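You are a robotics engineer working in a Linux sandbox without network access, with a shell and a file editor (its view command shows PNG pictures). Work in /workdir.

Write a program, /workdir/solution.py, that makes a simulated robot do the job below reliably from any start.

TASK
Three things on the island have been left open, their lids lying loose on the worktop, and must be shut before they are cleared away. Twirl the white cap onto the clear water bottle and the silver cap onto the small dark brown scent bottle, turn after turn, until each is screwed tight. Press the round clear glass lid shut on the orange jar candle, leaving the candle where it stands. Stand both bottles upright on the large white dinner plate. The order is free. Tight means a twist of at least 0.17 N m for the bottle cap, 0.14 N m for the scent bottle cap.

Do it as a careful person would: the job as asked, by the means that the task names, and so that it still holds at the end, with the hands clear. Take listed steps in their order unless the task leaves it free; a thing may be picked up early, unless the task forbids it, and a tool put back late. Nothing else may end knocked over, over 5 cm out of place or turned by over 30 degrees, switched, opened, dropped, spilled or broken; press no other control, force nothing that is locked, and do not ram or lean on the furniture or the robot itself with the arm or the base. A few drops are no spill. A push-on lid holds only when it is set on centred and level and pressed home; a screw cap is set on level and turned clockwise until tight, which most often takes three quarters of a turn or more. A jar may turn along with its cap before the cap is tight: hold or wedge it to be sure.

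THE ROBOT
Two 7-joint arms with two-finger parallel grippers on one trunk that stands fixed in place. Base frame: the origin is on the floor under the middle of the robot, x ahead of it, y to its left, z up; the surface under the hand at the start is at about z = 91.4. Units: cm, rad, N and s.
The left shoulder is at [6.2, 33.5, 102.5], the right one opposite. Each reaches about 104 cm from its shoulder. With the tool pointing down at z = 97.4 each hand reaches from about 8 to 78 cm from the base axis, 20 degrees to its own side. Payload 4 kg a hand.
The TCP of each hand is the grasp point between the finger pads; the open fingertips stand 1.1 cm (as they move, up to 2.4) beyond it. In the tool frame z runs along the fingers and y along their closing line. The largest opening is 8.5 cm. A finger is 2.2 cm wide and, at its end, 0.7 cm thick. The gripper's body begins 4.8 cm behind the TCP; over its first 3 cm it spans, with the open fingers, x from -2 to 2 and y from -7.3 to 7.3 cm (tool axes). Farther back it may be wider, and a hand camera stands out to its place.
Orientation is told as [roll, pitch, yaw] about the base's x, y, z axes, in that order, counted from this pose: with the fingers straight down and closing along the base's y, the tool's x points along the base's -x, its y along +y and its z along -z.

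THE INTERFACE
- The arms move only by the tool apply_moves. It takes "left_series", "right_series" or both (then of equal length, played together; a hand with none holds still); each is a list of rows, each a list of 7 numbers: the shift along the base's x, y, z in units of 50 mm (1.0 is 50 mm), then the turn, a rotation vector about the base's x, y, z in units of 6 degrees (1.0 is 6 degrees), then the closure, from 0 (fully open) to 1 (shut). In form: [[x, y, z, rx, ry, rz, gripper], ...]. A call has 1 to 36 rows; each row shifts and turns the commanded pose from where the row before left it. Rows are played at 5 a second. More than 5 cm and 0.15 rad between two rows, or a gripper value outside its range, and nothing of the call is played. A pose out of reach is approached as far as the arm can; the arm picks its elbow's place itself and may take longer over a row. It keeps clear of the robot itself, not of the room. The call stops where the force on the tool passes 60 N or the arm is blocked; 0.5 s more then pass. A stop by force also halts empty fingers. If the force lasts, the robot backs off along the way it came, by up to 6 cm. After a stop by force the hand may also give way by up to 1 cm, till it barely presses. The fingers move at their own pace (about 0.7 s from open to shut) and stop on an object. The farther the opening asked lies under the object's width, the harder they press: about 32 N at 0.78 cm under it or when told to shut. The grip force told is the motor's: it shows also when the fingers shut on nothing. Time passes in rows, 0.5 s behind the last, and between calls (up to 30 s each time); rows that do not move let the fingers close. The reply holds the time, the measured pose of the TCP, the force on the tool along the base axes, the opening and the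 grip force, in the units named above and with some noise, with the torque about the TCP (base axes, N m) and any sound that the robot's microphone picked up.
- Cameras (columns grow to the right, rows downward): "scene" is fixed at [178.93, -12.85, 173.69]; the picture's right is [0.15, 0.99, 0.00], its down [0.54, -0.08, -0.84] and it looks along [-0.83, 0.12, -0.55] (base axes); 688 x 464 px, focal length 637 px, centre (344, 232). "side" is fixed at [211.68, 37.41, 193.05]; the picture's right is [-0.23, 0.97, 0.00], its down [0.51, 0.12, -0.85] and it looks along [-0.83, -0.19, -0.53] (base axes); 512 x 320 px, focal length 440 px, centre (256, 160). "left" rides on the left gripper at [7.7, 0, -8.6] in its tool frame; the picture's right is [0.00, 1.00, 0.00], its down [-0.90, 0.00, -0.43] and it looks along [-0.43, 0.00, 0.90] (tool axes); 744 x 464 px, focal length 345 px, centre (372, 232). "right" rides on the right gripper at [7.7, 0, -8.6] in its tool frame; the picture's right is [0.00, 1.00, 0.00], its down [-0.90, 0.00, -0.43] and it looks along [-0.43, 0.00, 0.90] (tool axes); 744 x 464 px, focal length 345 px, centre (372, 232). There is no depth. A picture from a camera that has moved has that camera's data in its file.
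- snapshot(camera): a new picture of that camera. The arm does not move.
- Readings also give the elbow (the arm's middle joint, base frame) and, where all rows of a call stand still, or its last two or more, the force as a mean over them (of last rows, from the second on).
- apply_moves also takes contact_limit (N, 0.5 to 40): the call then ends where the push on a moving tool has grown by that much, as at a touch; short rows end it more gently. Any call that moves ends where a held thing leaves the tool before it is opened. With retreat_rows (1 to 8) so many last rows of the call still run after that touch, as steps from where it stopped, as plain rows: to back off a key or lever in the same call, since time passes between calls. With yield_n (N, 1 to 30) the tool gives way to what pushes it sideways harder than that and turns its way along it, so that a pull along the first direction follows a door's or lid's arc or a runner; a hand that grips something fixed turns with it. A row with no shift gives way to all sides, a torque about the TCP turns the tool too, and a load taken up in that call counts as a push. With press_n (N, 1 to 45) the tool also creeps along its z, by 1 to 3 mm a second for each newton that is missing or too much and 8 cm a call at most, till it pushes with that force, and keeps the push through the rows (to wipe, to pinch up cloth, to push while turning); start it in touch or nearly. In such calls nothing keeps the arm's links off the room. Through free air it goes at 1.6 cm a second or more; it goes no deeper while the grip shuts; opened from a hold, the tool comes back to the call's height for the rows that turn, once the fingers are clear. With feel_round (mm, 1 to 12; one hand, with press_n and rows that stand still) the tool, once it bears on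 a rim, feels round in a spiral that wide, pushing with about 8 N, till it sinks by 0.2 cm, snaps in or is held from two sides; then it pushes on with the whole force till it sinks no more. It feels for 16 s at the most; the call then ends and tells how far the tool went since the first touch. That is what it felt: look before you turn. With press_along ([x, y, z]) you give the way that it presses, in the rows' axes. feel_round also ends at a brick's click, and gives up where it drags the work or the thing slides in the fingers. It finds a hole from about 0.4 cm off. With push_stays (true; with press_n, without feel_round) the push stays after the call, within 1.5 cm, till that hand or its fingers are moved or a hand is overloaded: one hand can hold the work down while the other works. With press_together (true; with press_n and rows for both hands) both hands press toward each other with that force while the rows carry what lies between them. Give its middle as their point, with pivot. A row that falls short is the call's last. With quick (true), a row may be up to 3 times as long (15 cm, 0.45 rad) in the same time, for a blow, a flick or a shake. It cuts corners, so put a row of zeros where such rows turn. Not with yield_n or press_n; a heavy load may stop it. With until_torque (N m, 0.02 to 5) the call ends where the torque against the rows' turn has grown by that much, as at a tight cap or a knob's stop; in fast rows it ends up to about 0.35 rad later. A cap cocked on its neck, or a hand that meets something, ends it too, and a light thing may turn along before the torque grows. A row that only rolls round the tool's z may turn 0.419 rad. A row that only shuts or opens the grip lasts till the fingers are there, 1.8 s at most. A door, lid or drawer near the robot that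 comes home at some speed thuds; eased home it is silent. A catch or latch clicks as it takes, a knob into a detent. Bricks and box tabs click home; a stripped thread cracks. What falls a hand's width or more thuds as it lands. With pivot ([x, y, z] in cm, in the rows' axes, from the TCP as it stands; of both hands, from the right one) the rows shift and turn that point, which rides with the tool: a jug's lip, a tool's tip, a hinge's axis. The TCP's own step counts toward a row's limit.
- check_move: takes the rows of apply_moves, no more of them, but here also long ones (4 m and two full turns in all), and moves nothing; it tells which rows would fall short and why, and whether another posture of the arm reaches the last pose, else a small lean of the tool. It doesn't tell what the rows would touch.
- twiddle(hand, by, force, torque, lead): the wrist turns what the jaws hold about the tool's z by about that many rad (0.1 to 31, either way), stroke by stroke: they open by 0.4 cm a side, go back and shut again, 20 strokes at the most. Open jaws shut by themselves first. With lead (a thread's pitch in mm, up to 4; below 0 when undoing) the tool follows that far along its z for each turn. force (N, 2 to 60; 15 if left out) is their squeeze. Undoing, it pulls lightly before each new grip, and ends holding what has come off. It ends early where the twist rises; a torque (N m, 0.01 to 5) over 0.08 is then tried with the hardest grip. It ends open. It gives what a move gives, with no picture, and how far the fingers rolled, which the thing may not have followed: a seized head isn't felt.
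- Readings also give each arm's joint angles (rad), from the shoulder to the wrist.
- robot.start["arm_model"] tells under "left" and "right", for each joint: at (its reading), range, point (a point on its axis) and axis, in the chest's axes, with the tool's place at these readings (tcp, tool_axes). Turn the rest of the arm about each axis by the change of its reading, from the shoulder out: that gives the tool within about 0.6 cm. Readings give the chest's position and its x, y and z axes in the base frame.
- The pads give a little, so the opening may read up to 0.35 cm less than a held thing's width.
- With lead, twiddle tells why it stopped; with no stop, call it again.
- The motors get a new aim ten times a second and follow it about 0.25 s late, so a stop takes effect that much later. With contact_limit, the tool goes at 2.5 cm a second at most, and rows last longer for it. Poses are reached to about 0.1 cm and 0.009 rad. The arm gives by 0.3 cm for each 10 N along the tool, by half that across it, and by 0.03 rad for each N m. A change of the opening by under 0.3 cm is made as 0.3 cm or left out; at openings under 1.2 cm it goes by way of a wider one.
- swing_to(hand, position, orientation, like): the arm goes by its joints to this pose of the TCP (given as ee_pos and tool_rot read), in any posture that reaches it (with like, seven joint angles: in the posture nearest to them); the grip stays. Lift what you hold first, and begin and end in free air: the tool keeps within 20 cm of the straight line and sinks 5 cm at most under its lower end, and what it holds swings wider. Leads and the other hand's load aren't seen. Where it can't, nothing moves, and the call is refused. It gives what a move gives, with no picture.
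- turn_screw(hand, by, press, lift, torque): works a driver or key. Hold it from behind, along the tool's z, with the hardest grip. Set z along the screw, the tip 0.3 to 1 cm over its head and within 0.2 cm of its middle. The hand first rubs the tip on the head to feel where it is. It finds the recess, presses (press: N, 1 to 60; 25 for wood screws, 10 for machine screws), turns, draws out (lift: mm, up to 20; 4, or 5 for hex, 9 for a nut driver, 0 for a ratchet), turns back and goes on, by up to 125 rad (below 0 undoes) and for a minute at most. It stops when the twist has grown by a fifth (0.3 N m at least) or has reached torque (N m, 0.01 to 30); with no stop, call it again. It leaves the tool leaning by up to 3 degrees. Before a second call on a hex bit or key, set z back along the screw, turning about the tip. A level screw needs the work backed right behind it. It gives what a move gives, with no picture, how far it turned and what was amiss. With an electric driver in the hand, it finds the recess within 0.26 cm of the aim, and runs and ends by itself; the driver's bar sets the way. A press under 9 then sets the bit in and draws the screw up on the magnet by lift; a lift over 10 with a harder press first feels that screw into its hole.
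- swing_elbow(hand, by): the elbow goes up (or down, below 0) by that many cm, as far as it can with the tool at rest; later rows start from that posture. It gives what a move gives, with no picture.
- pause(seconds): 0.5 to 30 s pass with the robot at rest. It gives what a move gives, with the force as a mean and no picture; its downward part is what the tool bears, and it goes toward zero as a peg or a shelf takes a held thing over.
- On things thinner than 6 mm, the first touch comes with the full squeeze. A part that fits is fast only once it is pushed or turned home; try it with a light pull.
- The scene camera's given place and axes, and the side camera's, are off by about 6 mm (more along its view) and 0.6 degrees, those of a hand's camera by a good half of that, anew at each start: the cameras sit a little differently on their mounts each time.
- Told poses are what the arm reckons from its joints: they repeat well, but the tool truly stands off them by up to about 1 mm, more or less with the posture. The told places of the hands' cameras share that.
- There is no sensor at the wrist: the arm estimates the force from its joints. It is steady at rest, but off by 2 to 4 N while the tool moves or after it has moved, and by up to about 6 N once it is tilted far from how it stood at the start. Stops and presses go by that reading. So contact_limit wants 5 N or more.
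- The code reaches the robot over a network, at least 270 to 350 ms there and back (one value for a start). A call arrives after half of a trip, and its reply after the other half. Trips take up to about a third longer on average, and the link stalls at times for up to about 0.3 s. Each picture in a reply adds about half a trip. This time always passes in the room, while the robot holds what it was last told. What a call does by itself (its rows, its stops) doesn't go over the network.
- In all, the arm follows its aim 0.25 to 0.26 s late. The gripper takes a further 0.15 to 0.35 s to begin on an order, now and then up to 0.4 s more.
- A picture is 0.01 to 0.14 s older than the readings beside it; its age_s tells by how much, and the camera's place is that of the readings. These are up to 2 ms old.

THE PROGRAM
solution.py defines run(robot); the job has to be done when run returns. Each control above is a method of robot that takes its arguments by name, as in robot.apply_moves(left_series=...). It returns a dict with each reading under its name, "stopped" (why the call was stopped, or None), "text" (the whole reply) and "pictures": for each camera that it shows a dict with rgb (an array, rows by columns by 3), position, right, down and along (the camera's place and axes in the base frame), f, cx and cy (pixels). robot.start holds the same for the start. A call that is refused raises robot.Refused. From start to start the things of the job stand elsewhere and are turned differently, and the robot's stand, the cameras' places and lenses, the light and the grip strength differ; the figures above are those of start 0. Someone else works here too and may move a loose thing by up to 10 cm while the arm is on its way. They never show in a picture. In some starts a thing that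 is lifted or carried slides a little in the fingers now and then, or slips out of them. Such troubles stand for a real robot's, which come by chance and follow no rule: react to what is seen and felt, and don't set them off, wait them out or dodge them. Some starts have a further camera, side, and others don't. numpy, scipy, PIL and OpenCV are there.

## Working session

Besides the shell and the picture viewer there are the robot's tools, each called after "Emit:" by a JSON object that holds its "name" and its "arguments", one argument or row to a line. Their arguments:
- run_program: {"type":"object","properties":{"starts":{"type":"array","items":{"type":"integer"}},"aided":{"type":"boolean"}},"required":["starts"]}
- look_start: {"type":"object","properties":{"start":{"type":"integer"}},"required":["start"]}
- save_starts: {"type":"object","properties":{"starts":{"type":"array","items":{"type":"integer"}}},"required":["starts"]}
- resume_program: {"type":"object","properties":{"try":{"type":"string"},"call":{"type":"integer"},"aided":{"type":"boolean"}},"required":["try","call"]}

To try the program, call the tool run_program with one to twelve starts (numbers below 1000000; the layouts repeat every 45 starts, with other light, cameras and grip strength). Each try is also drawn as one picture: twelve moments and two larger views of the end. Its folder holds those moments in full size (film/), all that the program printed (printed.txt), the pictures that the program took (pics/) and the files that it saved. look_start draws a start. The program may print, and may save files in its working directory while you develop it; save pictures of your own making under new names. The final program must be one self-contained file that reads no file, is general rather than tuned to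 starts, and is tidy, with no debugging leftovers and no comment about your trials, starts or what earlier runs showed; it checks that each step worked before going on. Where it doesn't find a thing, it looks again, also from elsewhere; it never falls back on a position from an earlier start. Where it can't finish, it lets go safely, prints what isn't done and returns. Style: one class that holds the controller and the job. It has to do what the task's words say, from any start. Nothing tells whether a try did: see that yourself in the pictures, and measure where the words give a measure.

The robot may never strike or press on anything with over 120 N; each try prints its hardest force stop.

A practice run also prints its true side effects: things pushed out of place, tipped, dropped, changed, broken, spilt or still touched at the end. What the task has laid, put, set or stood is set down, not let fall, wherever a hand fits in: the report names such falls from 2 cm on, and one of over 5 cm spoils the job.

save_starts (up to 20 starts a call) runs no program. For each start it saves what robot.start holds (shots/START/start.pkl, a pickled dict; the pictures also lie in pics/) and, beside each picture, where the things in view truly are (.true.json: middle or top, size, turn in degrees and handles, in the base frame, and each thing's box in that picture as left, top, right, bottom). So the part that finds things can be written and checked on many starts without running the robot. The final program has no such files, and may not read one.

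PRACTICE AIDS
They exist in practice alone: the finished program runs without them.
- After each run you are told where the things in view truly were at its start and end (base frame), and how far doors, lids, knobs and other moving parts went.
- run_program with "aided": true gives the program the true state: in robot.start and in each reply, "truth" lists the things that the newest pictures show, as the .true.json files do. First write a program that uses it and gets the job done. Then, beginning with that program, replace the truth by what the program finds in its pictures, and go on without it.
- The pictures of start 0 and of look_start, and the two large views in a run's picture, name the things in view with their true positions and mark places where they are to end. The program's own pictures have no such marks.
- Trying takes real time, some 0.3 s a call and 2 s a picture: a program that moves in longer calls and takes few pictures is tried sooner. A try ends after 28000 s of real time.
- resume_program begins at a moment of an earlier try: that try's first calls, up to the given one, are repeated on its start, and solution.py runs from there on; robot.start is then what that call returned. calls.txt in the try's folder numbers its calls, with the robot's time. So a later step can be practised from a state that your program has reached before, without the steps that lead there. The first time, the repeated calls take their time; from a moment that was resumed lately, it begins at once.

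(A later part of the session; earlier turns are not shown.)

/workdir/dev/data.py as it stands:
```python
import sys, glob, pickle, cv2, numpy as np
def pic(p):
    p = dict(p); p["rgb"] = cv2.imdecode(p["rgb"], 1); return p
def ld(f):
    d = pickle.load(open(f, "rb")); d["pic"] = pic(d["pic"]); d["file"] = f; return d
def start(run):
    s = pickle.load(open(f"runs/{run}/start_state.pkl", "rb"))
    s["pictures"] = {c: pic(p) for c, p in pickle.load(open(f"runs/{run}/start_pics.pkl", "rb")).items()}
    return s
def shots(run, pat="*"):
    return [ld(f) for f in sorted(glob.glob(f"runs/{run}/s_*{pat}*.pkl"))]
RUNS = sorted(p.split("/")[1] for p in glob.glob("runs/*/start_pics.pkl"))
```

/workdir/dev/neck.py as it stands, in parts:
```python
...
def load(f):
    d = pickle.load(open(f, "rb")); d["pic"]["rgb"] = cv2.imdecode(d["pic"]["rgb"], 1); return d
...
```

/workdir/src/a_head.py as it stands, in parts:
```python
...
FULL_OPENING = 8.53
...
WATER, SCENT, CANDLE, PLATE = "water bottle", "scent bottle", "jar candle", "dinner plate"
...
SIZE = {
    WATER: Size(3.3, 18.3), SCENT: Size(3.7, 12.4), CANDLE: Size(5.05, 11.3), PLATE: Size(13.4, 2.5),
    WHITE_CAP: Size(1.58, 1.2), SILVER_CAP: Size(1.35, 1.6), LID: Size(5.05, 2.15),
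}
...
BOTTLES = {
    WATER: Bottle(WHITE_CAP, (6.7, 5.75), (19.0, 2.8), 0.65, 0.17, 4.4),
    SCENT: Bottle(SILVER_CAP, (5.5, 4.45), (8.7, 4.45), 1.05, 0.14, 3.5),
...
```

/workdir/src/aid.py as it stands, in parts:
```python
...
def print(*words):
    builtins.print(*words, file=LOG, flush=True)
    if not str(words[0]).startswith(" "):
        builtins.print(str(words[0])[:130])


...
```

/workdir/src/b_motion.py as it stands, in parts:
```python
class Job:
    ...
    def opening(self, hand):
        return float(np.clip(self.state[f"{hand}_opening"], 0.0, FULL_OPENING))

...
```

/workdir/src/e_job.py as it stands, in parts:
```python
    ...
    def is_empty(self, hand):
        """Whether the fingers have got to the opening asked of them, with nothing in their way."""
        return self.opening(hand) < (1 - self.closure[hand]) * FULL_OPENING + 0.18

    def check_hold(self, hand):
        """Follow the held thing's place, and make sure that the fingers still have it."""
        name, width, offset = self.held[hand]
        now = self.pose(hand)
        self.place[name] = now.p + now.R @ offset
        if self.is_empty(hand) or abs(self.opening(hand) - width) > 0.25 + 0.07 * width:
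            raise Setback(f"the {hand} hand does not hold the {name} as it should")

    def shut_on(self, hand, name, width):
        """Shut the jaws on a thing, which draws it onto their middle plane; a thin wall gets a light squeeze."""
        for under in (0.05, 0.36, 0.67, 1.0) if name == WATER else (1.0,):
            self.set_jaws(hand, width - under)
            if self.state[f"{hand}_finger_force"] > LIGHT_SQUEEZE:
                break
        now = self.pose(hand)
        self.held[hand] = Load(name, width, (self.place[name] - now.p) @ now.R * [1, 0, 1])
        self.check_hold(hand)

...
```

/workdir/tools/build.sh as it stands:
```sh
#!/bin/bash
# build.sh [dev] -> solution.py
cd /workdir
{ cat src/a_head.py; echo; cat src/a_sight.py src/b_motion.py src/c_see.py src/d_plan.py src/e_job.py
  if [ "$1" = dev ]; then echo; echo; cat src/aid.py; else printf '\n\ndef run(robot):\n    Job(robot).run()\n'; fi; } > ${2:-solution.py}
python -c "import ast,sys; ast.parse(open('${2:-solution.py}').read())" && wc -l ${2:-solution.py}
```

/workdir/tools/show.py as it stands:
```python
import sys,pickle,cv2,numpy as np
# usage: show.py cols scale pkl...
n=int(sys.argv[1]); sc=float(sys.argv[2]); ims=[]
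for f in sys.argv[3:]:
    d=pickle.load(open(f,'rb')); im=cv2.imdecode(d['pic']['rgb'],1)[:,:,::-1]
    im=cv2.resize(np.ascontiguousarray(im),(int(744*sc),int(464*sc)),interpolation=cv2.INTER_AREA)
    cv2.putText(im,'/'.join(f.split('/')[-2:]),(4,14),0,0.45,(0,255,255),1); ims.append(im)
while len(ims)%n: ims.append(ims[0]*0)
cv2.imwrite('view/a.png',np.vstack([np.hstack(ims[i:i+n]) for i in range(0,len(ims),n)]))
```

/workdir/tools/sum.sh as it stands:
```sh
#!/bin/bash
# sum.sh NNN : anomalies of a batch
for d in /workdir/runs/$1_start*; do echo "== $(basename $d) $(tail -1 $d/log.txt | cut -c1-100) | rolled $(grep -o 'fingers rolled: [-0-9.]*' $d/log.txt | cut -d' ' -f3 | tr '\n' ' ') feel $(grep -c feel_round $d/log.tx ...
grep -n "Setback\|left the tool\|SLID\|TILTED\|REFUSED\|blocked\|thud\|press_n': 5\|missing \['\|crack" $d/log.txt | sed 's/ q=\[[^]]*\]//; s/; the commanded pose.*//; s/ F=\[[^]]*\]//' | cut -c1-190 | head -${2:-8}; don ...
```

```bash
cd /workdir; echo lid; grep -h "scoop_lid/set_jaws\|set_lid_on/carry" runs/01[6-9]*/log.txt runs/02*/log.txt | grep -oE "w=[012]\.[0-9]" | sort | uniq -c; echo scent;  grep -h "deliver/carry" runs/01[6-9]*/log.txt runs/02*/log.txt | grep -oE "w=[3467]\.[0-9]" | sort | uniq -c;  echo silver; grep -h "try_neck/lower" runs/02*/log.txt | grep -oE "w=2\.[0-9]" | sort | uniq -c
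```

```text
lid
      7 w=0.0
      1 w=0.7
    228 w=1.0
scent
      1 w=3.4
      1 w=3.8
      1 w=4.1
     19 w=4.3
    122 w=4.4
      5 w=4.5
      1 w=6.1
     58 w=7.1
silver
    122 w=2.6
```

```bash
cd /workdir; grep -n "scoop_lid/set_jaws\|set_lid_on/carry" runs/01[6-9]*/log.txt runs/02*/log.txt | grep -E "w=0\.7" | cut -c1-200
python - <<'E'
import re
def sub(f,a,b):
    s=open(f).read(); assert s.count(a)==1,(f,a,s.count(a)); open(f,'w').write(s.replace(a,b))
sub('src/e_job.py','''        """Whether the fingers have got to the opening asked of them, with nothing in their way."""
        return self.opening(hand) < (1 - self.closure[hand]) * FULL_OPENING + 0.18
''','''        """Whether the fingers press on nothing, or only on each other."""
        return self.state[f"{hand}_finger_force"] < 2.5 or self.opening(hand) < 0.2
''')
sub('src/e_job.py','0.25 + 0.07 * width','0.25 + 0.08 * width')
sub('src/e_job.py','''        for under in (0.05, 0.36, 0.67, 1.0) if name == WATER else (1.0,):
''','''        thin_wall = name == WATER and width > SIZE[WATER].radius
        for under in (0.05, 0.36, 0.67, 1.0) if thin_wall else (1.0,):
''')
sub('src/a_head.py','(19.0, 2.8)','(19.0, 2.75)')
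E
grep -n "is_empty" src/*.py; grep -n "finger_force" tools/mock.py
```

```text
runs/020_start69/log.txt:186:  #186 t=553 set_lid_on/carry r  p=[64.72, -30.33, 99.71] w=0.79 gf=31 F=[-2.2, -0.2, -1.3] q=[-0.0, 0.8, -0.1, 2.4, 0.0, -1.7, -1.5]  (5s)
src/e_job.py:4:    def is_empty(self, hand):
src/e_job.py:13:        if self.is_empty(hand) or abs(self.opening(hand) - width) > 0.25 + 0.08 * width:
src/e_job.py:234:        if not self.is_empty(hand):
src/e_job.py:299:        if height > 0.4 and not self.is_empty(hand):
42:            s.setq(h,q); s.state[h+'_opening']=(1-r[6])*FULL_OPENING+0.6*(s.held[h] is not None); s.state[h+'_finger_force']=20
```

```bash
cd /workdir; cat > dev/moved.py <<'E'
import glob,pickle,numpy as np,re,sys,types
import __main__
from collections import namedtuple
TRUE = {"water bottle": "water bottle", "room scent bottle": "scent bottle", "jar candle": "jar candle", "dinner plate": "dinner plate",
        "bottle cap": "white cap", "scent bottle cap": "silver cap", "candle lid": "glass lid"}
n=0
for d in sorted(glob.glob('runs/0*')):
    try: st=pickle.load(open(d+'/start_state.pkl','rb'))
    except Exception: continue
    if not st.get('truth'): continue
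    n+=1
    last={TRUE.get(t['name'],t['name']):np.array(t['centre']) for t in st['truth'] if 'centre' in t}
    touched=set()
    for f in sorted(glob.glob(d+'/s_*.pkl')):
        try: s=pickle.load(open(f,'rb'))
        except Exception as e: continue
        for h,l in s['held'].items():
            if l: touched.add(l[0])
        for name,t in s['truth'].items():
            c=np.array(t['centre'])
            if name in last and name not in touched and np.linalg.norm(c-last[name])>1.0:
                print(d[5:],f.split('/')[-1],name,last[name],c)
            last[name]=c
print(n)
E
python dev/moved.py 2>&1 | tail -30
```

```text
012_start1 s_043_left_watch.pkl jar candle [44.6  6.9 97.1] [47.1 11.6 97.1]
012_start20 s_102_scene_setback.pkl scent bottle [55.5  0.2 97.6] [53.8  3.  97.6]
015_start17 s_133_right_survey.pkl glass lid [ 75.  -30.   92.5] [ 68.7 -31.7  92.5]
016_start32 s_146_right_survey.pkl glass lid [ 70.  -30.   92.5] [ 82.5 -23.7  92.5]
016_start32 s_177_right_survey.pkl glass lid [ 82.5 -23.7  92.5] [ 80.8 -21.2  92.5]
019_start33 s_131_right_survey.pkl glass lid [ 75.  -25.   92.5] [ 76.9 -24.7  92.5]
019_start62 s_136_right_survey.pkl glass lid [ 75.  -30.   92.5] [ 77.8 -26.7  92.5]
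020_start69 s_192_left_survey.pkl glass lid [ 70.  -30.   92.5] [ 61.9  -6.  102.8]
020_start76 s_091_right_survey.pkl white cap [ 47.  -30.6  92. ] [ 50.7 -11.1  92. ]
024_start83 s_210_right_survey.pkl glass lid [ 80.  -20.   92.5] [ 75.3 -13.4  92.5]
027_start144 s_050_left_survey.pkl water bottle [ 48.6 -30.9 100.5] [ 38.4   1.1 100.5]
027_start144 s_129_left_survey.pkl scent bottle [49.9  0.7 97.6] [46.4  1.3 97.6]
98
```

```bash
cd /workdir; tools/build.sh dev
```

```text
1467 solution.py
```

Emit:
{"name": "run_program", "arguments": {
  "starts": [112,113,114,115,116,117,118,119,120,121,122,129],
  "aided": true
}}

```text
start 112: the program ran to its end; ended at 414 s after 162 calls; force stops 0; side effects: none; picture: runs/028_start112/film.png
truly, at the start (base frame, cm): room scent bottle middle [38.7, 22.7, 97.6], turned 122.0 degrees; jar candle middle [86.3, -12.7, 97.1], turned 123.0 degrees; dinner plate middle [65.5, 18.2, 92.6], turned -50.0 degrees; water bottle middle [36.4, -1.0, 100.5], turned -166.0 degrees; scent bottle cap middle [40.1, 10.0, 92.2], turned -90.0 degrees; bottle cap middle [40.1, -30.0, 92.0], turned -90.0 degrees
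truly, at the end (base frame, cm): room scent bottle middle [61.6, 17.4, 98.2], turned 41.0 degrees; jar candle middle [86.3, -12.7, 97.1], turned 123.0 degrees; dinner plate middle [65.5, 18.2, 92.6], turned -50.0 degrees; water bottle middle [69.6, 17.3, 101.2], turned -85.0 degrees; candle lid middle [86.3, -12.7, 102.8], turned -77.0 degrees; bottle cap middle [69.6, 17.3, 110.0], turned 116.0 degrees; scent bottle cap middle [61.6, 17.4, 103.9], turned -78.0 degrees
truly, parts that move: spray head slides from 0 (shut) to 70 (open) mm: -0 at the start, -0 to -0 on the way, -0 at the end; spray button slides from 0 (shut) to 3 (open) mm: -0 at the start, -0 to -0 on the way, -0 at the end
The job is done.

start 113: the program ran to its end; ended at 426 s after 170 calls; force stops 0; side effects: none; picture: runs/028_start113/film.png
truly, at the start (base frame, cm): room scent bottle middle [53.2, 3.1, 97.6], turned -160.0 degrees; jar candle middle [98.2, -20.1, 97.1], turned 131.0 degrees; dinner plate middle [91.9, 14.6, 92.6], turned 74.0 degrees; water bottle middle [48.6, -25.6, 100.5], turned -177.0 degrees; scent bottle cap middle [56.1, 10.0, 92.2], turned -90.0 degrees; bottle cap middle [56.1, -30.0, 92.0], turned -90.0 degrees
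truly, at the end (base frame, cm): room scent bottle middle [88.8, 12.7, 98.2], turned -151.0 degrees; jar candle middle [98.2, -20.1, 97.1], turned 131.0 degrees; dinner plate middle [91.9, 14.6, 92.6], turned 74.0 degrees; water bottle middle [96.7, 14.7, 101.2], turned -138.0 degrees; scent bottle cap middle [88.8, 12.7, 103.9], turned -55.0 degrees; candle lid middle [98.2, -20.1, 102.7], turned -85.0 degrees; bottle cap middle [96.7, 14.7, 110.0], turned 127.0 degrees
truly, parts that move: spray head slides from 0 (shut) to 70 (open) mm: -0 at the start, -0 to -0 on the way, -0 at the end; spray button slides from 0 (shut) to 3 (open) mm: -0 at the start, -0 to -0 on the way, -0 at the end
The job is done.

start 114: the program ran to its end; ended at 475 s after 181 calls; force stops 0; side effects: none; picture: runs/028_start114/film.png
truly, at the start (base frame, cm): room scent bottle middle [67.7, 10.2, 97.6], turned 137.0 degrees; jar candle middle [62.0, -6.0, 97.1], turned -14.0 degrees; dinner plate middle [91.0, 22.3, 92.6], turned 73.0 degrees; water bottle middle [42.5, 4.4, 100.5], turned 93.0 degrees; scent bottle cap middle [42.0, 17.1, 92.2], turned -90.0 degrees; bottle cap middle [42.0, -22.9, 92.0], turned -90.0 degrees
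truly, at the end (base frame, cm): room scent bottle middle [87.5, 22.0, 98.2], turned 172.0 degrees; jar candle middle [62.0, -6.0, 97.1], turned -14.0 degrees; dinner plate middle [91.0, 22.3, 92.6], turned 73.0 degrees; water bottle middle [95.6, 20.4, 101.2], turned -166.0 degrees; candle lid middle [62.0, -6.0, 102.8], turned -97.0 degrees
truly, parts that move: spray button slides from 0 (shut) to 3 (open) mm: -0 at the start, -0 to -0 on the way, -0 at the end; spray head slides from 0 (shut) to 70 (open) mm: -0 at the start, -0 to -0 on the way, -0 at the end
The job is done.

start 115: the program ran to its end; ended at 454 s after 177 calls; force stops 0; side effects: none; picture: runs/028_start115/film.png
truly, at the start (base frame, cm): room scent bottle middle [33.6, 1.6, 97.6], turned 135.0 degrees; jar candle middle [39.1, -16.6, 97.1], turned 103.0 degrees; dinner plate middle [68.9, 10.4, 92.6], turned -4.0 degrees; water bottle middle [52.2, -28.2, 100.5], turned 175.0 degrees; scent bottle cap middle [32.6, 10.0, 92.2], turned -90.0 degrees; bottle cap middle [32.6, -30.0, 92.0], turned -90.0 degrees
truly, at the end (base frame, cm): room scent bottle middle [65.7, 10.8, 98.2], turned -20.0 degrees; jar candle middle [39.1, -16.6, 97.1], turned 103.0 degrees; dinner plate middle [68.9, 10.4, 92.6], turned -4.0 degrees; water bottle middle [72.8, 8.1, 101.2], turned -127.0 degrees; bottle cap middle [72.8, 8.1, 110.0], turned 57.0 degrees; scent bottle cap middle [65.7, 10.8, 103.9], turned -13.0 degrees; candle lid middle [39.1, -16.6, 102.8], turned -21.0 degrees
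truly, parts that move: spray button slides from 0 (shut) to 3 (open) mm: -0 at the start, -0 to -0 on the way, -0 at the end; spray head slides from 0 (shut) to 70 (open) mm: -0 at the start, -0 to -0 on the way, -0 at the end; left base unit door turns from 0 (shut) to 108 (open) degrees: 0 at the start, 0 to 0 on the way, 0 at the end
The job is done.

start 116: the program ran to its end; ended at 422 s after 159 calls; force stops 0; side effects: none; picture: runs/028_start116/film.png
truly, at the start (base frame, cm): room scent bottle middle [56.7, 8.3, 97.6], turned -100.0 degrees; jar candle middle [83.3, -13.2, 97.1], turned -61.0 degrees; dinner plate middle [91.0, 13.7, 92.6], turned 145.0 degrees; water bottle middle [44.1, -3.2, 100.5], turned 96.0 degrees; scent bottle cap middle [47.0, 5.4, 92.2], turned -90.0 degrees; bottle cap middle [47.0, -34.6, 92.0], turned -90.0 degrees
truly, at the end (base frame, cm): room scent bottle middle [87.2, 13.8, 98.2], turned -62.0 degrees; jar candle middle [83.3, -13.2, 97.1], turned -61.0 degrees; dinner plate middle [91.0, 13.7, 92.6], turned 145.0 degrees; water bottle middle [94.7, 11.5, 101.2], turned 150.0 degrees; candle lid middle [83.3, -13.2, 102.7], turned -78.0 degrees; bottle cap middle [94.7, 11.5, 110.0], turned 95.0 degrees; scent bottle cap middle [87.2, 13.8, 103.9], turned 99.0 degrees
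truly, parts that move: spray head slides from 0 (shut) to 70 (open) mm: -0 at the start, -0 to -0 on the way, -0 at the end; spray button slides from 0 (shut) to 3 (open) mm: -0 at the start, -0 to -0 on the way, -0 at the end
The job is done.

start 117: the program ran to its end; ended at 511 s after 206 calls; force stops 0; side effects: none; picture: runs/028_start117/film.png
truly, at the start (base frame, cm): room scent bottle middle [70.9, -8.9, 97.6], turned -29.0 degrees; jar candle middle [93.6, -6.7, 97.1], turned 144.0 degrees; dinner plate middle [74.7, 17.3, 92.6], turned -175.0 degrees; water bottle middle [58.0, -13.8, 100.5], turned -161.0 degrees; scent bottle cap middle [55.7, 10.0, 92.2], turned -90.0 degrees; bottle cap middle [55.7, -30.0, 92.0], turned -90.0 degrees
truly, at the end (base frame, cm): room scent bottle middle [70.9, 17.6, 98.2], turned -72.0 degrees; jar candle middle [93.6, -6.7, 97.1], turned 144.0 degrees; dinner plate middle [74.7, 17.3, 92.6], turned -175.0 degrees; water bottle middle [78.3, 15.2, 101.2], turned -142.0 degrees; bottle cap middle [78.3, 15.2, 110.0], turned 41.0 degrees; candle lid middle [93.6, -6.7, 102.7], turned -75.0 degrees; scent bottle cap middle [70.9, 17.6, 103.9], turned -82.0 degrees
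truly, parts that move: spray button slides from 0 (shut) to 3 (open) mm: -0 at the start, -0 to -0 on the way, -0 at the end; spray head slides from 0 (shut) to 70 (open) mm: -0 at the start, -0 to -0 on the way, -0 at the end
Setback: the left hand cannot bring the silver cap.
The job is done.

start 118: the program ran to its end; ended at 382 s after 159 calls; force stops 0; side effects: none; picture: runs/028_start118/film.png
truly, at the start (base frame, cm): room scent bottle middle [41.0, -12.2, 97.6], turned 4.0 degrees; jar candle middle [86.0, -16.1, 97.1], turned 40.0 degrees; dinner plate middle [80.8, 14.2, 92.6], turned -87.0 degrees; water bottle middle [59.2, -9.5, 100.5], turned -97.0 degrees; scent bottle cap middle [41.7, 10.0, 92.2], turned -90.0 degrees; bottle cap middle [41.7, -30.0, 92.0], turned -90.0 degrees
truly, at the end (base frame, cm): room scent bottle middle [76.9, 14.6, 98.2], turned -55.0 degrees; jar candle middle [86.0, -16.1, 97.1], turned 40.0 degrees; dinner plate middle [80.8, 14.2, 92.6], turned -87.0 degrees; water bottle middle [84.6, 12.1, 101.2], turned -22.0 degrees; candle lid middle [86.0, -16.1, 102.7], turned -82.0 degrees; bottle cap middle [84.6, 12.1, 110.0], turned 93.0 degrees; scent bottle cap middle [76.9, 14.6, 103.9], turned -77.0 degrees
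truly, parts that move: spray button slides from 0 (shut) to 3 (open) mm: -0 at the start, -0 to -0 on the way, -0 at the end
The job is done.

start 119: the program ran to its end; ended at 492 s after 190 calls; force stops 0; side effects: none; picture: runs/028_start119/film.png
truly, at the start (base frame, cm): room scent bottle middle [46.2, 26.0, 97.6], turned 44.0 degrees; jar candle middle [74.6, -9.9, 97.1], turned 174.0 degrees; dinner plate middle [89.7, 21.2, 92.6], turned 131.0 degrees; water bottle middle [55.0, -29.1, 100.5], turned -169.0 degrees; scent bottle cap middle [47.0, 19.2, 92.2], turned -90.0 degrees; bottle cap middle [47.0, -20.8, 92.0], turned -90.0 degrees
truly, at the end (base frame, cm): room scent bottle middle [85.5, 22.0, 98.2], turned 171.0 degrees; jar candle middle [74.6, -9.9, 97.1], turned 174.0 degrees; dinner plate middle [89.7, 21.2, 92.6], turned 131.0 degrees; water bottle middle [93.2, 19.4, 101.2], turned -112.0 degrees; candle lid middle [74.6, -9.9, 102.8], turned -78.0 degrees
truly, parts that move: spray button slides from 0 (shut) to 3 (open) mm: -0 at the start, -0 to -0 on the way, -0 at the end; spray head slides from 0 (shut) to 70 (open) mm: -0 at the start, -0 to -0 on the way, -0 at the end
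The job is done.

start 120: the program ran to its end; ended at 453 s after 179 calls; force stops 0; side effects: none; picture: runs/028_start120/film.png
truly, at the start (base frame, cm): room scent bottle middle [48.9, 22.9, 97.6], turned 105.0 degrees; jar candle middle [95.5, -5.6, 97.1], turned -18.0 degrees; dinner plate middle [92.0, 20.1, 92.6], turned -105.0 degrees; water bottle middle [31.4, -18.3, 100.5], turned 83.0 degrees; scent bottle cap middle [47.4, 15.0, 92.2], turned -90.0 degrees; bottle cap middle [47.4, -25.0, 92.0], turned -90.0 degrees
truly, at the end (base frame, cm): room scent bottle middle [88.1, 20.2, 98.2], turned -7.0 degrees; jar candle middle [95.5, -5.6, 97.1], turned -18.0 degrees; dinner plate middle [92.0, 20.1, 92.6], turned -105.0 degrees; water bottle middle [95.9, 18.3, 101.2], turned 154.0 degrees; candle lid middle [95.5, -5.6, 102.7], turned -81.0 degrees
truly, parts that move: spray button slides from 0 (shut) to 3 (open) mm: -0 at the start, -0 to -0 on the way, -0 at the end; spray head slides from 0 (shut) to 70 (open) mm: -0 at the start, -0 to -0 on the way, -0 at the end
The job is done.

start 121: the program ran to its end; ended at 479 s after 193 calls; force stops 0; side effects: none; picture: runs/028_start121/film.png
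truly, at the start (base frame, cm): room scent bottle middle [36.0, 6.8, 97.6], turned 177.0 degrees; jar candle middle [73.4, 0.8, 97.1], turned 64.0 degrees; dinner plate middle [71.8, 28.0, 92.6], turned 174.0 degrees; water bottle middle [40.7, -29.7, 100.5], turned -87.0 degrees; scent bottle cap middle [47.0, 9.4, 92.2], turned -90.0 degrees; bottle cap middle [47.0, -30.6, 92.0], turned -90.0 degrees
truly, at the end (base frame, cm): room scent bottle middle [67.8, 27.7, 98.2], turned 139.0 degrees; jar candle middle [73.4, 0.8, 97.1], turned 64.0 degrees; dinner plate middle [71.8, 28.0, 92.6], turned 174.0 degrees; water bottle middle [75.8, 26.6, 101.2], turned -32.0 degrees; candle lid middle [73.4, 0.8, 102.7], turned -73.0 degrees; bottle cap middle [75.8, 26.6, 110.0], turned 57.0 degrees
truly, parts that move: spray button slides from 0 (shut) to 3 (open) mm: -0 at the start, -0 to -0 on the way, -0 at the end; spray head slides from 0 (shut) to 70 (open) mm: -0 at the start, -0 to -0 on the way, -0 at the end
Setback: the right hand did not arrive: stopped in row 5 (right hand): the held thing left the tool; the commanded pose is now the
The job is done.

start 122: the program ran to its end; ended at 461 s after 182 calls; force stops 0; side effects: none; picture: runs/028_start122/film.png
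truly, at the start (base frame, cm): room scent bottle middle [46.0, -2.7, 97.6], turned -70.0 degrees; jar candle middle [99.1, -11.0, 97.1], turned -155.0 degrees; dinner plate middle [99.5, 17.1, 92.6], turned -83.0 degrees; water bottle middle [43.4, -14.6, 100.5], turned -10.0 degrees; scent bottle cap middle [50.8, 10.0, 92.2], turned -90.0 degrees; bottle cap middle [50.8, -30.0, 92.0], turned -90.0 degrees
truly, at the end (base frame, cm): room scent bottle middle [95.8, 17.1, 98.2], turned -9.0 degrees; jar candle middle [99.1, -11.0, 97.1], turned -155.0 degrees; dinner plate middle [99.5, 17.1, 92.6], turned -83.0 degrees; water bottle middle [103.3, 15.3, 101.2], turned 33.0 degrees; candle lid middle [99.1, -11.0, 102.7], turned -80.0 degrees
truly, parts that move: spray button slides from 0 (shut) to 3 (open) mm: -0 at the start, -0 to -0 on the way, -0 at the end; spray head slides from 0 (shut) to 70 (open) mm: -0 at the start, -0 to -0 on the way, -0 at the end
Setback: the water bottle found nothing to stand on.
The job is done.

start 129: the program ran to its end; ended at 451 s after 185 calls; force stops 0; side effects: none; picture: runs/028_start129/film.png
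truly, at the start (base frame, cm): room scent bottle middle [36.7, -6.2, 97.6], turned 49.0 degrees; jar candle middle [60.1, -1.7, 97.1], turned -15.0 degrees; dinner plate middle [59.2, 29.2, 92.6], turned -108.0 degrees; water bottle middle [36.6, -20.2, 100.5], turned -80.0 degrees; scent bottle cap middle [28.5, 15.0, 92.2], turned -90.0 degrees; bottle cap middle [28.5, -25.0, 92.0], turned -90.0 degrees
truly, at the end (base frame, cm): room scent bottle middle [55.6, 28.9, 98.2], turned -147.0 degrees; jar candle middle [60.1, -1.7, 97.1], turned -15.0 degrees; dinner plate middle [59.2, 29.2, 92.6], turned -108.0 degrees; water bottle middle [63.6, 27.6, 101.2], turned -23.0 degrees; candle lid middle [60.1, -1.7, 102.8], turned -98.0 degrees; bottle cap middle [63.6, 27.6, 110.0], turned 67.0 degrees
truly, parts that move: spray button slides from 0 (shut) to 3 (open) mm: -0 at the start, -0 to -0 on the way, -0 at the end; spray head slides from 0 (shut) to 70 (open) mm: -0 at the start, -0 to -0 on the way, -0 at the end
The job is done.
```

```bash
cd /workdir; tools/sum.sh 028 12; grep -l "leant\|was blocked" runs/028*/log.txt; grep -c "keep_elbow_up" runs/028*/log.txt | grep -v ":0"; for s in 122 117 121; do echo "#### $s"; sed 's/ q=\[[^]]*\]//' runs/028_start$s/log.txt | grep -n -B12 -A8 "^Setback" | cut -c1-220; done
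```

```text
== 028_start112 The job is done. | rolled 4.363 4.712  feel 0 surveys 2
== 028_start113 The job is done. | rolled 4.363 4.538  feel 0 surveys 2
== 028_start114 The job is done. | rolled 4.538 4.538  feel 0 surveys 2
== 028_start115 The job is done. | rolled 4.538 4.433  feel 0 surveys 2
== 028_start116 The job is done. | rolled 4.363 4.381  feel 0 surveys 2
== 028_start117 The job is done. | rolled 4.538 4.538  feel 0 surveys 3
95:Setback: the left hand cannot bring the silver cap.
== 028_start118 The job is done. | rolled 4.538 4.712  feel 0 surveys 2
== 028_start119 The job is done. | rolled 4.538 7.051  feel 0 surveys 2
== 028_start120 The job is done. | rolled 4.643 4.538  feel 0 surveys 2
== 028_start121 The job is done. | rolled 4.643 4.503  feel 0 surveys 3
119:  #129 t=334 set_lid_on/carry r  p=[69.6, -24.5, 106.96] w=0.00 gf=20 stopped in row 5 (right hand): the held thing left the tool
120:Setback: the right hand did not arrive: stopped in row 5 (right hand): the held thing left the tool
== 028_start122 The job is done. | rolled 4.381 4.712  feel 0 surveys 3
57:   SLID water bottle -0.63
58:   SLID water bottle -0.63
61:Setback: the water bottle found nothing to stand on.
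122:   REFUSED swing_to swing_to was refused: it found no way there; nothing moved
== 028_start129 The job is done. | rolled 4.538 5.515  feel 0 surveys 2
#### 122
49-  #50 t=116 try_neck/lower r {'contact_limit': 6.0} p=[42.32, -17.97, 111.55] w=3.17 gf=22 F=[1.0, 1.0, -3.8] stopped in row 11 (right hand): touch (9s)
50-  #51 t=145 cap_bottle/twirl r {'by': 12.0, 'torque': 0.32, 'lead': 3.0} p=[42.2, -17.97, 111.34] w=4.77 gf=0 F=[-1.3, 1.8, -0.8] fingers rolled: 4.381; strokes: 4; stopped: the twist at the wrist rose to the torque a
51-  #52 t=146 shut_a_bottle/cap_bottle r  p=[42.21, -17.94, 115.3] w=4.77 gf=0 F=[0.0, 0.8, -1.8]  (5s)
52-  #53 t=148 fly/rise r  p=[42.23, -17.94, 124.41] w=4.77 gf=0 F=[1.3, 0.3, -1.8]  (4s)
53-  #54 t=152 fly/swing r  p=[29.15, -60.6, 128.39] w=4.77 gf=0 F=[1.9, 1.3, -2.3]  (14s)
54-  #55 t=160 deliver/carry l  p=[92.1, 0.06, 104.79] w=5.63 gf=19 F=[-0.3, -1.4, 0.8]  (27s)
55-   slide water bottle 0.90 err [-0.42, -0.03, -0.65]
56-  #58 t=164 deliver/carry l  p=[103.54, 15.27, 105.01] w=5.63 gf=19 F=[1.2, -1.5, 2.3]  (10s)
57-   SLID water bottle -0.63
58-   SLID water bottle -0.63
59-   slide water bottle 0.60 err [-0.43, -0.17, -1.23]
60-  #61 t=169 touch_down/lower l {'contact_limit': 6.0} p=[103.56, 15.27, 98.9] w=5.63 gf=19 F=[0.6, -1.2, -0.4]  (14s)
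61:Setback: the water bottle found nothing to stand on.
62-  #62 t=171 let_go/set_jaws l  p=[103.57, 15.3, 98.91] w=8.51 gf=0 F=[0.6, -1.1, 0.7]  (4s)
63-  #63 t=173 put_down/let_go l  p=[95.59, 14.09, 100.39] w=8.51 gf=0 F=[0.7, -2.5, 2.3]  (3s)
64-  #64 t=176 clear_hands/rise l  p=[95.6, 14.27, 124.26] w=8.51 gf=0 F=[-0.2, -2.1, 1.3]  (4s)
65-  #65 t=183 fly/swing l  p=[41.98, 18.01, 134.04] w=8.51 gf=0 F=[0.5, -1.2, 1.4]  (10s)
66-  #67 t=186 survey/fly l  p=[68.11, 12.02, 130.94] w=8.51 gf=0 F=[0.4, -0.5, 2.2]  (3s)
67-  #69 t=190 fly/swing l  p=[29.09, 60.59, 128.43] w=8.51 gf=0 F=[-0.8, -2.0, 1.4]  (5s)
68-  #70 t=194 fly/swing r  p=[42.0, -17.99, 134.03] w=4.77 gf=0 F=[1.6, 2.6, -2.3]  (4s)
69-  #71 t=196 survey/set_jaws r  p=[42.01, -18.02, 134.06] w=8.51 gf=0 F=[1.6, 2.3, -2.9]  (2s)
#### 117
83-  #88 t=238 shut_on/set_jaws r  p=[70.72, -8.83, 96.99] w=4.45 gf=41 F=[-1.0, 0.7, 0.1]  (2s)
84-  #89 t=241 deliver/carry r  p=[52.12, -1.9, 99.37] w=4.45 gf=41 F=[-0.5, -1.4, -3.4]  (7s)
85-   slide scent bottle 0.10 err [-0.27, 0.09, -0.02]
86-  #92 t=245 touch_down/lower r {'contact_limit': 6.0} p=[52.18, -1.94, 97.18] w=4.39 gf=41 F=[-3.3, -0.9, -0.7] stopped in row 9 (right hand): touch (6s)
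87-  #93 t=246 let_go/set_jaws r  p=[52.18, -1.94, 97.18] w=7.48 gf=0 F=[-3.3, -0.8, -0.7]  (5s)
88-  #94 t=248 deliver/let_go r  p=[48.19, -1.9, 98.76] w=7.48 gf=0 F=[-2.0, -0.3, -1.9]  (7s)
89-   saw scent bottle [52.3, -2.1, 91.3] s=1.02 err=[-0.12, -0.05, -0.09] yaw err 1
90-  #96 t=251 deliver/rise r  p=[48.18, -1.86, 124.37] w=7.48 gf=0 F=[-1.8, 1.5, -3.3]  (9s)
91-  #99 t=254 cap_bottle/take r  p=[48.25, -1.96, 98.31] w=7.48 gf=0 F=[-1.2, -0.7, 0.0]  (10s)
92-   saw scent bottle [52.3, -2.1, 91.3] s=0.97 err=[-0.07, -0.05, -0.09] yaw err 2
93-  #101 t=256 cap_bottle/take r  p=[52.32, -2.04, 96.91] w=7.48 gf=0 F=[-3.4, 1.0, -0.8]  (7s)
94-  #102 t=258 shut_on/set_jaws r  p=[52.29, -2.0, 96.94] w=4.49 gf=39 F=[-3.5, 1.4, -0.3]  (4s)
95:Setback: the left hand cannot bring the silver cap.
96-  #103 t=260 let_go/set_jaws r  p=[52.3, -2.03, 96.93] w=7.48 gf=0 F=[-3.4, 1.0, -0.7]  (6s)
97-  #104 t=262 put_down/let_go r  p=[48.29, -2.1, 98.45] w=7.48 gf=0 F=[0.2, 0.6, -1.3]  (6s)
98-  #105 t=264 clear_hands/rise r  p=[48.32, -2.05, 124.4] w=7.48 gf=0 F=[-2.1, -0.7, -1.7]  (10s)
99-  #106 t=274 fly/swing r  p=[29.14, -60.57, 128.33] w=7.48 gf=0 F=[-0.7, 1.3, -2.0]  (34s)
100-  #107 t=278 fly/swing l  p=[42.03, 17.94, 134.0] w=8.53 gf=0 F=[1.8, 2.8, -2.5]  (16s)
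101-  #109 t=281 survey/fly l  p=[67.98, 12.07, 130.99] w=8.53 gf=0 F=[1.6, 1.1, -1.5]  (8s)
102-  #111 t=285 fly/swing l  p=[29.1, 60.6, 128.36] w=8.53 gf=0 F=[1.5, 1.6, -0.4]  (15s)
103-  #112 t=289 survey/fly r  p=[41.88, -18.09, 134.16] w=7.48 gf=0 F=[0.2, 1.0, -1.9]  (13s)
#### 121
108-  #116 t=313 fly/swing r  p=[66.02, -26.17, 124.34] w=8.48 gf=0 F=[-1.1, 1.6, 0.3]  (2s)
109-  #117 t=315 scoop_lid/set_jaws r  p=[65.97, -26.16, 124.37] w=3.25 gf=0 F=[-0.8, 1.3, 0.0]  (1s)
110-  #120 t=318 set_lid_on/scoop_lid r  p=[65.99, -26.18, 98.09] w=3.25 gf=0 F=[-0.7, 1.3, -0.1]  (3s)
111-   saw glass lid [75.0, -25.2, 91.4] s=1.21 err=[0.05, -0.2, 0.0]
112-  #122 t=321 set_lid_on/scoop_lid r  p=[67.52, -26.09, 94.91] w=3.25 gf=0 F=[-1.2, 1.8, 2.5]  (2s)
113-  #123 t=322 scoop_lid/settle r  p=[67.45, -25.97, 94.85] w=3.25 gf=0 F=[-0.9, 2.5, 1.0]  (1s)
114-  #124 t=323 scoop_lid/settle r  p=[67.47, -26.18, 94.77] w=3.25 gf=0 F=[-1.8, 1.8, 1.4]  (1s)
115-  #125 t=324 scoop_lid/settle r  p=[67.54, -26.02, 94.73] w=3.25 gf=0 F=[-2.3, 2.0, 0.0]  (1s)
116-  #126 t=328 set_lid_on/scoop_lid r  p=[70.61, -25.73, 95.97] w=3.28 gf=0 F=[-2.1, 2.1, -1.3]  (5s)
117-  #127 t=330 scoop_lid/set_jaws r  p=[70.6, -25.75, 95.93] w=1.04 gf=26 F=[-1.9, 2.0, -0.7]  (2s)
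118-  #128 t=332 set_lid_on/carry r  p=[69.8, -25.67, 99.66] w=1.04 gf=24 F=[-1.7, 1.8, -1.1]  (5s)
119-  #129 t=334 set_lid_on/carry r  p=[69.6, -24.5, 106.96] w=0.00 gf=20 F=[-0.6, 0.9, -0.1] stopped in row 5 (right hand): the held thing left the tool; the commanded pose is now the measured one (2s)
120:Setback: the right hand did not arrive: stopped in row 5 (right hand): the held thing left the tool; the commanded pose is now the measured one.
121-  #130 t=336 _run_code/clear_hands r  p=[66.64, -24.89, 106.98] w=0.00 gf=20 F=[-0.9, 2.0, 0.2]  (3s)
122-  #131 t=338 clear_hands/rise r  p=[66.67, -24.8, 124.23] w=0.00 gf=20 F=[-1.8, 2.9, 1.0]  (3s)
123-  #132 t=347 fly/swing r  p=[29.16, -60.54, 128.44] w=0.00 gf=20 F=[0.4, 2.4, 1.3]  (13s)
124-  #133 t=351 fly/swing l  p=[42.04, 18.02, 134.0] w=4.08 gf=0 F=[2.1, -0.6, 0.9]  (6s)
125-  #134 t=353 survey/set_jaws l  p=[42.03, 18.02, 134.01] w=8.53 gf=0 F=[1.9, -0.7, 1.0]  (2s)
126-  #136 t=356 survey/fly l  p=[67.99, 12.02, 131.02] w=8.53 gf=0 F=[3.2, -1.1, 4.3]  (4s)
127-  #138 t=362 fly/swing l  p=[29.19, 60.57, 128.39] w=8.53 gf=0 F=[0.9, -0.4, 1.0]  (7s)
128-  #139 t=366 fly/swing r  p=[41.98, -18.0, 134.0] w=0.00 gf=20 F=[0.0, 0.3, -0.4]  (5s)
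```

```bash
cd /workdir; python - <<'E'
import glob,re,numpy as np,collections
R=collections.defaultdict(list)
for log in sorted(glob.glob('runs/02[3-9]*/log.txt')):
    for l in open(log):
        m=re.match(r'   slide (.*) (-?[\d.]+) err (\[.*\])',l)
        if m: R[m.group(1)].append((float(m.group(2)),*eval(m.group(3)),log[5:-8]))
for k,v in R.items():
    a=np.array([x[:4] for x in v]); print(k,len(a),'mean',a.mean(0).round(2),'sd',a.std(0).round(2))
    for x in sorted(v,key=lambda x:-abs(x[3]))[:8]: print('    ',x)
    print('   big slides',[x for x in v if abs(x[0])>0.7])
E
ls runs/028_start122/s_05*; cat dev/replay.py | head -40
```

```text
white cap 53 mean [ 0.03  0.04  0.02 -0.02] sd [0.11 0.09 0.06 0.09]
     (0.2, 0.19, 0.02, -0.24, '025_start100')
     (0.24, -0.01, 0.01, -0.23, '025_start98')
     (-0.2, -0.05, 0.07, 0.21, '027_start102')
     (0.16, 0.07, 0.1, -0.16, '025_start95')
     (0.16, 0.05, 0.1, 0.15, '028_start112')
     (-0.36, -0.03, 0.02, -0.13, '025_start91')
     (-0.12, 0.11, -0.05, 0.13, '027_start105')
     (-0.08, 0.06, 0.1, 0.12, '025_start99')
   big slides []
water bottle 121 mean [ 0.08 -0.09  0.04 -0.08] sd [0.16 0.19 0.14 0.19]
     (0.6, -0.43, -0.17, -1.23, '028_start122')
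     (0.9, -0.42, -0.03, -0.65, '028_start122')
     (0.0, -0.66, 0.39, 0.5, '024_start81')
     (0.0, -0.58, 0.03, 0.49, '024_start81')
     (0.4, -0.42, -0.04, -0.41, '028_start114')
     (0.1, -0.07, 0.08, -0.33, '027_start103')
     (0.3, 0.01, -0.05, -0.31, '024_start77')
     (0.1, 0.08, -0.03, -0.31, '027_start102')
   big slides [(0.9, -0.42, -0.03, -0.65, '028_start122')]
scent bottle 139 mean [ 0.1   0.02 -0.02  0.01] sd [0.58 0.13 0.18 0.26]
     (0.0, -0.04, 1.22, 2.68, '027_start109')
     (0.6, 0.0, 0.18, -0.57, '027_start104')
     (0.4, 0.01, 0.09, -0.5, '027_start144')
     (0.6, -0.18, 0.09, -0.49, '025_start99')
     (-0.4, 0.25, -0.03, 0.41, '024_start83')
     (2.2, 0.13, -1.16, 0.34, '024_start87')
     (-0.3, -0.01, -0.08, 0.32, '025_start100')
     (0.2, -0.03, 0.03, -0.29, '028_start113')
   big slides [(4.1, 0.22, -0.04, -0.15, '024_start83'), (2.2, 0.13, -1.16, 0.34, '024_start87'), (2.9, 0.29, -0.47, -0.04, '025_start91'), (3.8, 0.07, 0.18, 0.07, '025_start92')]
silver cap 49 mean [ 0.04 -0.03  0.02 -0.06] sd [0.12 0.09 0.08 0.11]
     (0.36, -0.24, 0.1, -0.39, '025_start96')
     (0.28, -0.18, 0.15, -0.28, '024_start77')
     (0.2, 0.09, 0.02, -0.27, '027_start103')
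     (-0.24, 0.13, -0.09, 0.25, '024_start82')
     (0.2, -0.12, 0.04, -0.22, '024_start83')
     (-0.16, 0.03, -0.07, -0.19, '025_start98')
     (0.2, 0.05, 0.01, -0.16, '028_start116')
     (0.12, -0.11, 0.17, -0.16, '028_start117')
   big slides []
runs/028_start122/s_056_left_watch.pkl
runs/028_start122/s_057_scene_watch.pkl
runs/028_start122/s_059_left_watch.pkl
# replays saved shots through the solution's vision
import sys, time; sys.path.insert(0, "dev"); sys.path.insert(0, "/tmp")
from data import *
from sol import *
class Rb:
    class Refused(Exception): pass
    def __init__(s, st): s.start = st
def foot(t): return np.array([*t["centre"][:2], t["foot_top_z"][0]])
def shot_of(j, d):
    j.state = dict(j.robot.start, **d["state"]); return j.shot(d["camera"], d["pic"])
def setup(run, full=False):
    j = Job(Rb(start(run))); D = shots(run)
    sv = [d for d in D if d["tag"] == "survey" and d["camera"] in OTHER][:4]
    S = [j.shot(h, j.robot.start["pictures"][h]) for h in OTHER] + [shot_of(j, d) for d in sv]
    for h in OTHER: j.calibrate_hand(h, S)
    T = {}
    for d in sv: T.update(d["truth"])
    if full:
        t = time.time(); found, missing = j.find_all([j.view(s) for s in S], 0.7)
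        print(run, "missing", missing, "%.0fs" % (time.time() - t))
        for n, m in found.items(): print("   ", n, "%.2f" % m.score, (m.foot - foot(T[n])).round(2))
        j.place, j.yaw = {n: m.foot for n, m in found.items()}, found[SCENT].yaw
    else:
        j.place, j.yaw = {n: foot(t) for n, t in T.items()}, np.radians(T[SCENT]["yaw"])
    j.calibrate_scene(j.shot("scene", j.robot.start["pictures"]["scene"]))
    return j, D, T
if __name__ == "__main__":
    for run in sys.argv[1:]:
        j, D, T = setup(run, True)
        print("  scene mount", (j.mount["scene"] * [1, 1, 1, 57, 57, 57]).round(2))
        v = j.view(j.shot("scene", j.robot.start["pictures"]["scene"]))
        for n in (WATER, SCENT, CANDLE, PLATE, LID):
            m = j.refine(n, [v], Match(0, foot(T[n]), j.yaw)); print("     scene", n, "%.2f" % m.score, (m.foot - foot(T[n])).round(2))
```

```bash
cd /workdir; sed 's/ q=\[[^]]*\]//' runs/027_start109/log.txt | sed -n 60,84p | cut -c1-200; ls runs/027_start109/s_0[67]*; python tools/show.py 2 1 $(ls runs/027_start109/s_0[67]*watch* | tail -2) runs/028_start122/s_059_left_watch.pkl runs/028_start122/s_060_scene_watch.pkl
```

```text
  #63 t=177 let_go/set_jaws l  p=[101.87, 21.06, 98.72] w=8.53 gf=0 F=[1.4, 0.0, -5.5]  (4s)
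  #64 t=179 deliver/let_go l  p=[93.91, 21.97, 100.23] w=8.53 gf=0 F=[0.9, -0.8, -4.4]  (2s)
   saw water bottle [101.9, 21.0, 92.0] s=0.67 err=[0.04, -0.06, 0.0]
  #66 t=182 deliver/rise l  p=[93.9, 22.14, 124.34] w=8.53 gf=0 F=[0.2, -0.3, -6.0]  (2s)
  #67 t=187 fly/swing l  p=[46.05, -10.77, 124.43] w=8.53 gf=0 F=[-2.0, 0.4, -2.9]  (5s)
  #68 t=189 take/set_jaws l  p=[46.09, -10.79, 124.41] w=7.45 gf=0 F=[-1.8, 0.5, -2.7]  (1s)
  #71 t=192 move/take l  p=[45.91, -10.74, 98.4] w=7.45 gf=0 F=[1.1, -0.1, -5.0]  (2s)
   saw scent bottle [48.6, -13.9, 91.4] s=1.11 err=[-0.1, 0.0, 0.0] yaw err -0
  #73 t=194 move/take l  p=[48.66, -13.94, 96.92] w=7.45 gf=0 F=[0.2, -0.7, -4.1]  (2s)
  #74 t=196 shut_on/set_jaws l  p=[48.7, -13.96, 96.93] w=4.40 gf=41 F=[0.6, -0.3, -3.5]  (2s)
  #75 t=199 deliver/carry l  p=[44.74, -10.11, 99.61] w=4.53 gf=43 F=[1.4, -1.4, -1.5]  (4s)
   SLID scent bottle 2.68
   SLID scent bottle 2.68
   slide scent bottle 0.00 err [-0.04, 1.22, 2.68]
  #78 t=202 touch_down/lower l {'contact_limit': 6.0} p=[44.73, -10.13, 99.59] w=4.53 gf=43 F=[0.7, -1.4, -4.5] stopped in row 3 (left hand): touch (3s)
  #79 t=203 let_go/set_jaws l  p=[44.68, -10.01, 99.6] w=7.55 gf=0 F=[1.1, -0.2, -4.3]  (4s)
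  #80 t=206 deliver/let_go l  p=[43.67, -2.08, 101.09] w=7.55 gf=0 F=[1.0, 2.0, -3.6]  (5s)
   saw scent bottle [44.7, -11.2, 91.4] s=1.21 err=[-0.12, -0.09, -0.03] yaw err 0
  #82 t=208 deliver/rise l  p=[43.69, -2.12, 124.37] w=7.55 gf=0 F=[0.3, 1.0, -4.1]  (8s)
  #83 t=218 fly/swing l  p=[29.12, 60.59, 128.39] w=7.55 gf=0 F=[0.6, 0.3, 0.0]  (33s)
  #84 t=230 fly/swing r  p=[46.09, -19.08, 124.42] w=4.72 gf=0 F=[-1.1, 0.8, -1.6]  (44s)
  #85 t=232 take/set_jaws r  p=[46.09, -19.07, 124.43] w=7.45 gf=0 F=[-1.0, 0.9, -1.4]  (5s)
  #88 t=235 cap_bottle/take r  p=[46.08, -19.05, 98.36] w=7.45 gf=0 F=[-2.0, 1.2, -1.8]  (6s)
   saw scent bottle [44.9, -11.1, 91.4] s=1.04 err=[0.08, 0.01, -0.03] yaw err 0
  #90 t=238 cap_bottle/take r  p=[44.89, -11.06, 97.08] w=7.45 gf=0 F=[-1.7, 0.7, -1.2]  (7s)
runs/027_start109/s_060_left_watch.pkl
runs/027_start109/s_061_scene_watch.pkl
runs/027_start109/s_065_left_confirm.pkl
runs/027_start109/s_069_left_watch.pkl
runs/027_start109/s_070_scene_watch.pkl
runs/027_start109/s_072_left_confirm.pkl
runs/027_start109/s_076_left_watch.pkl
runs/027_start109/s_077_scene_watch.pkl
```

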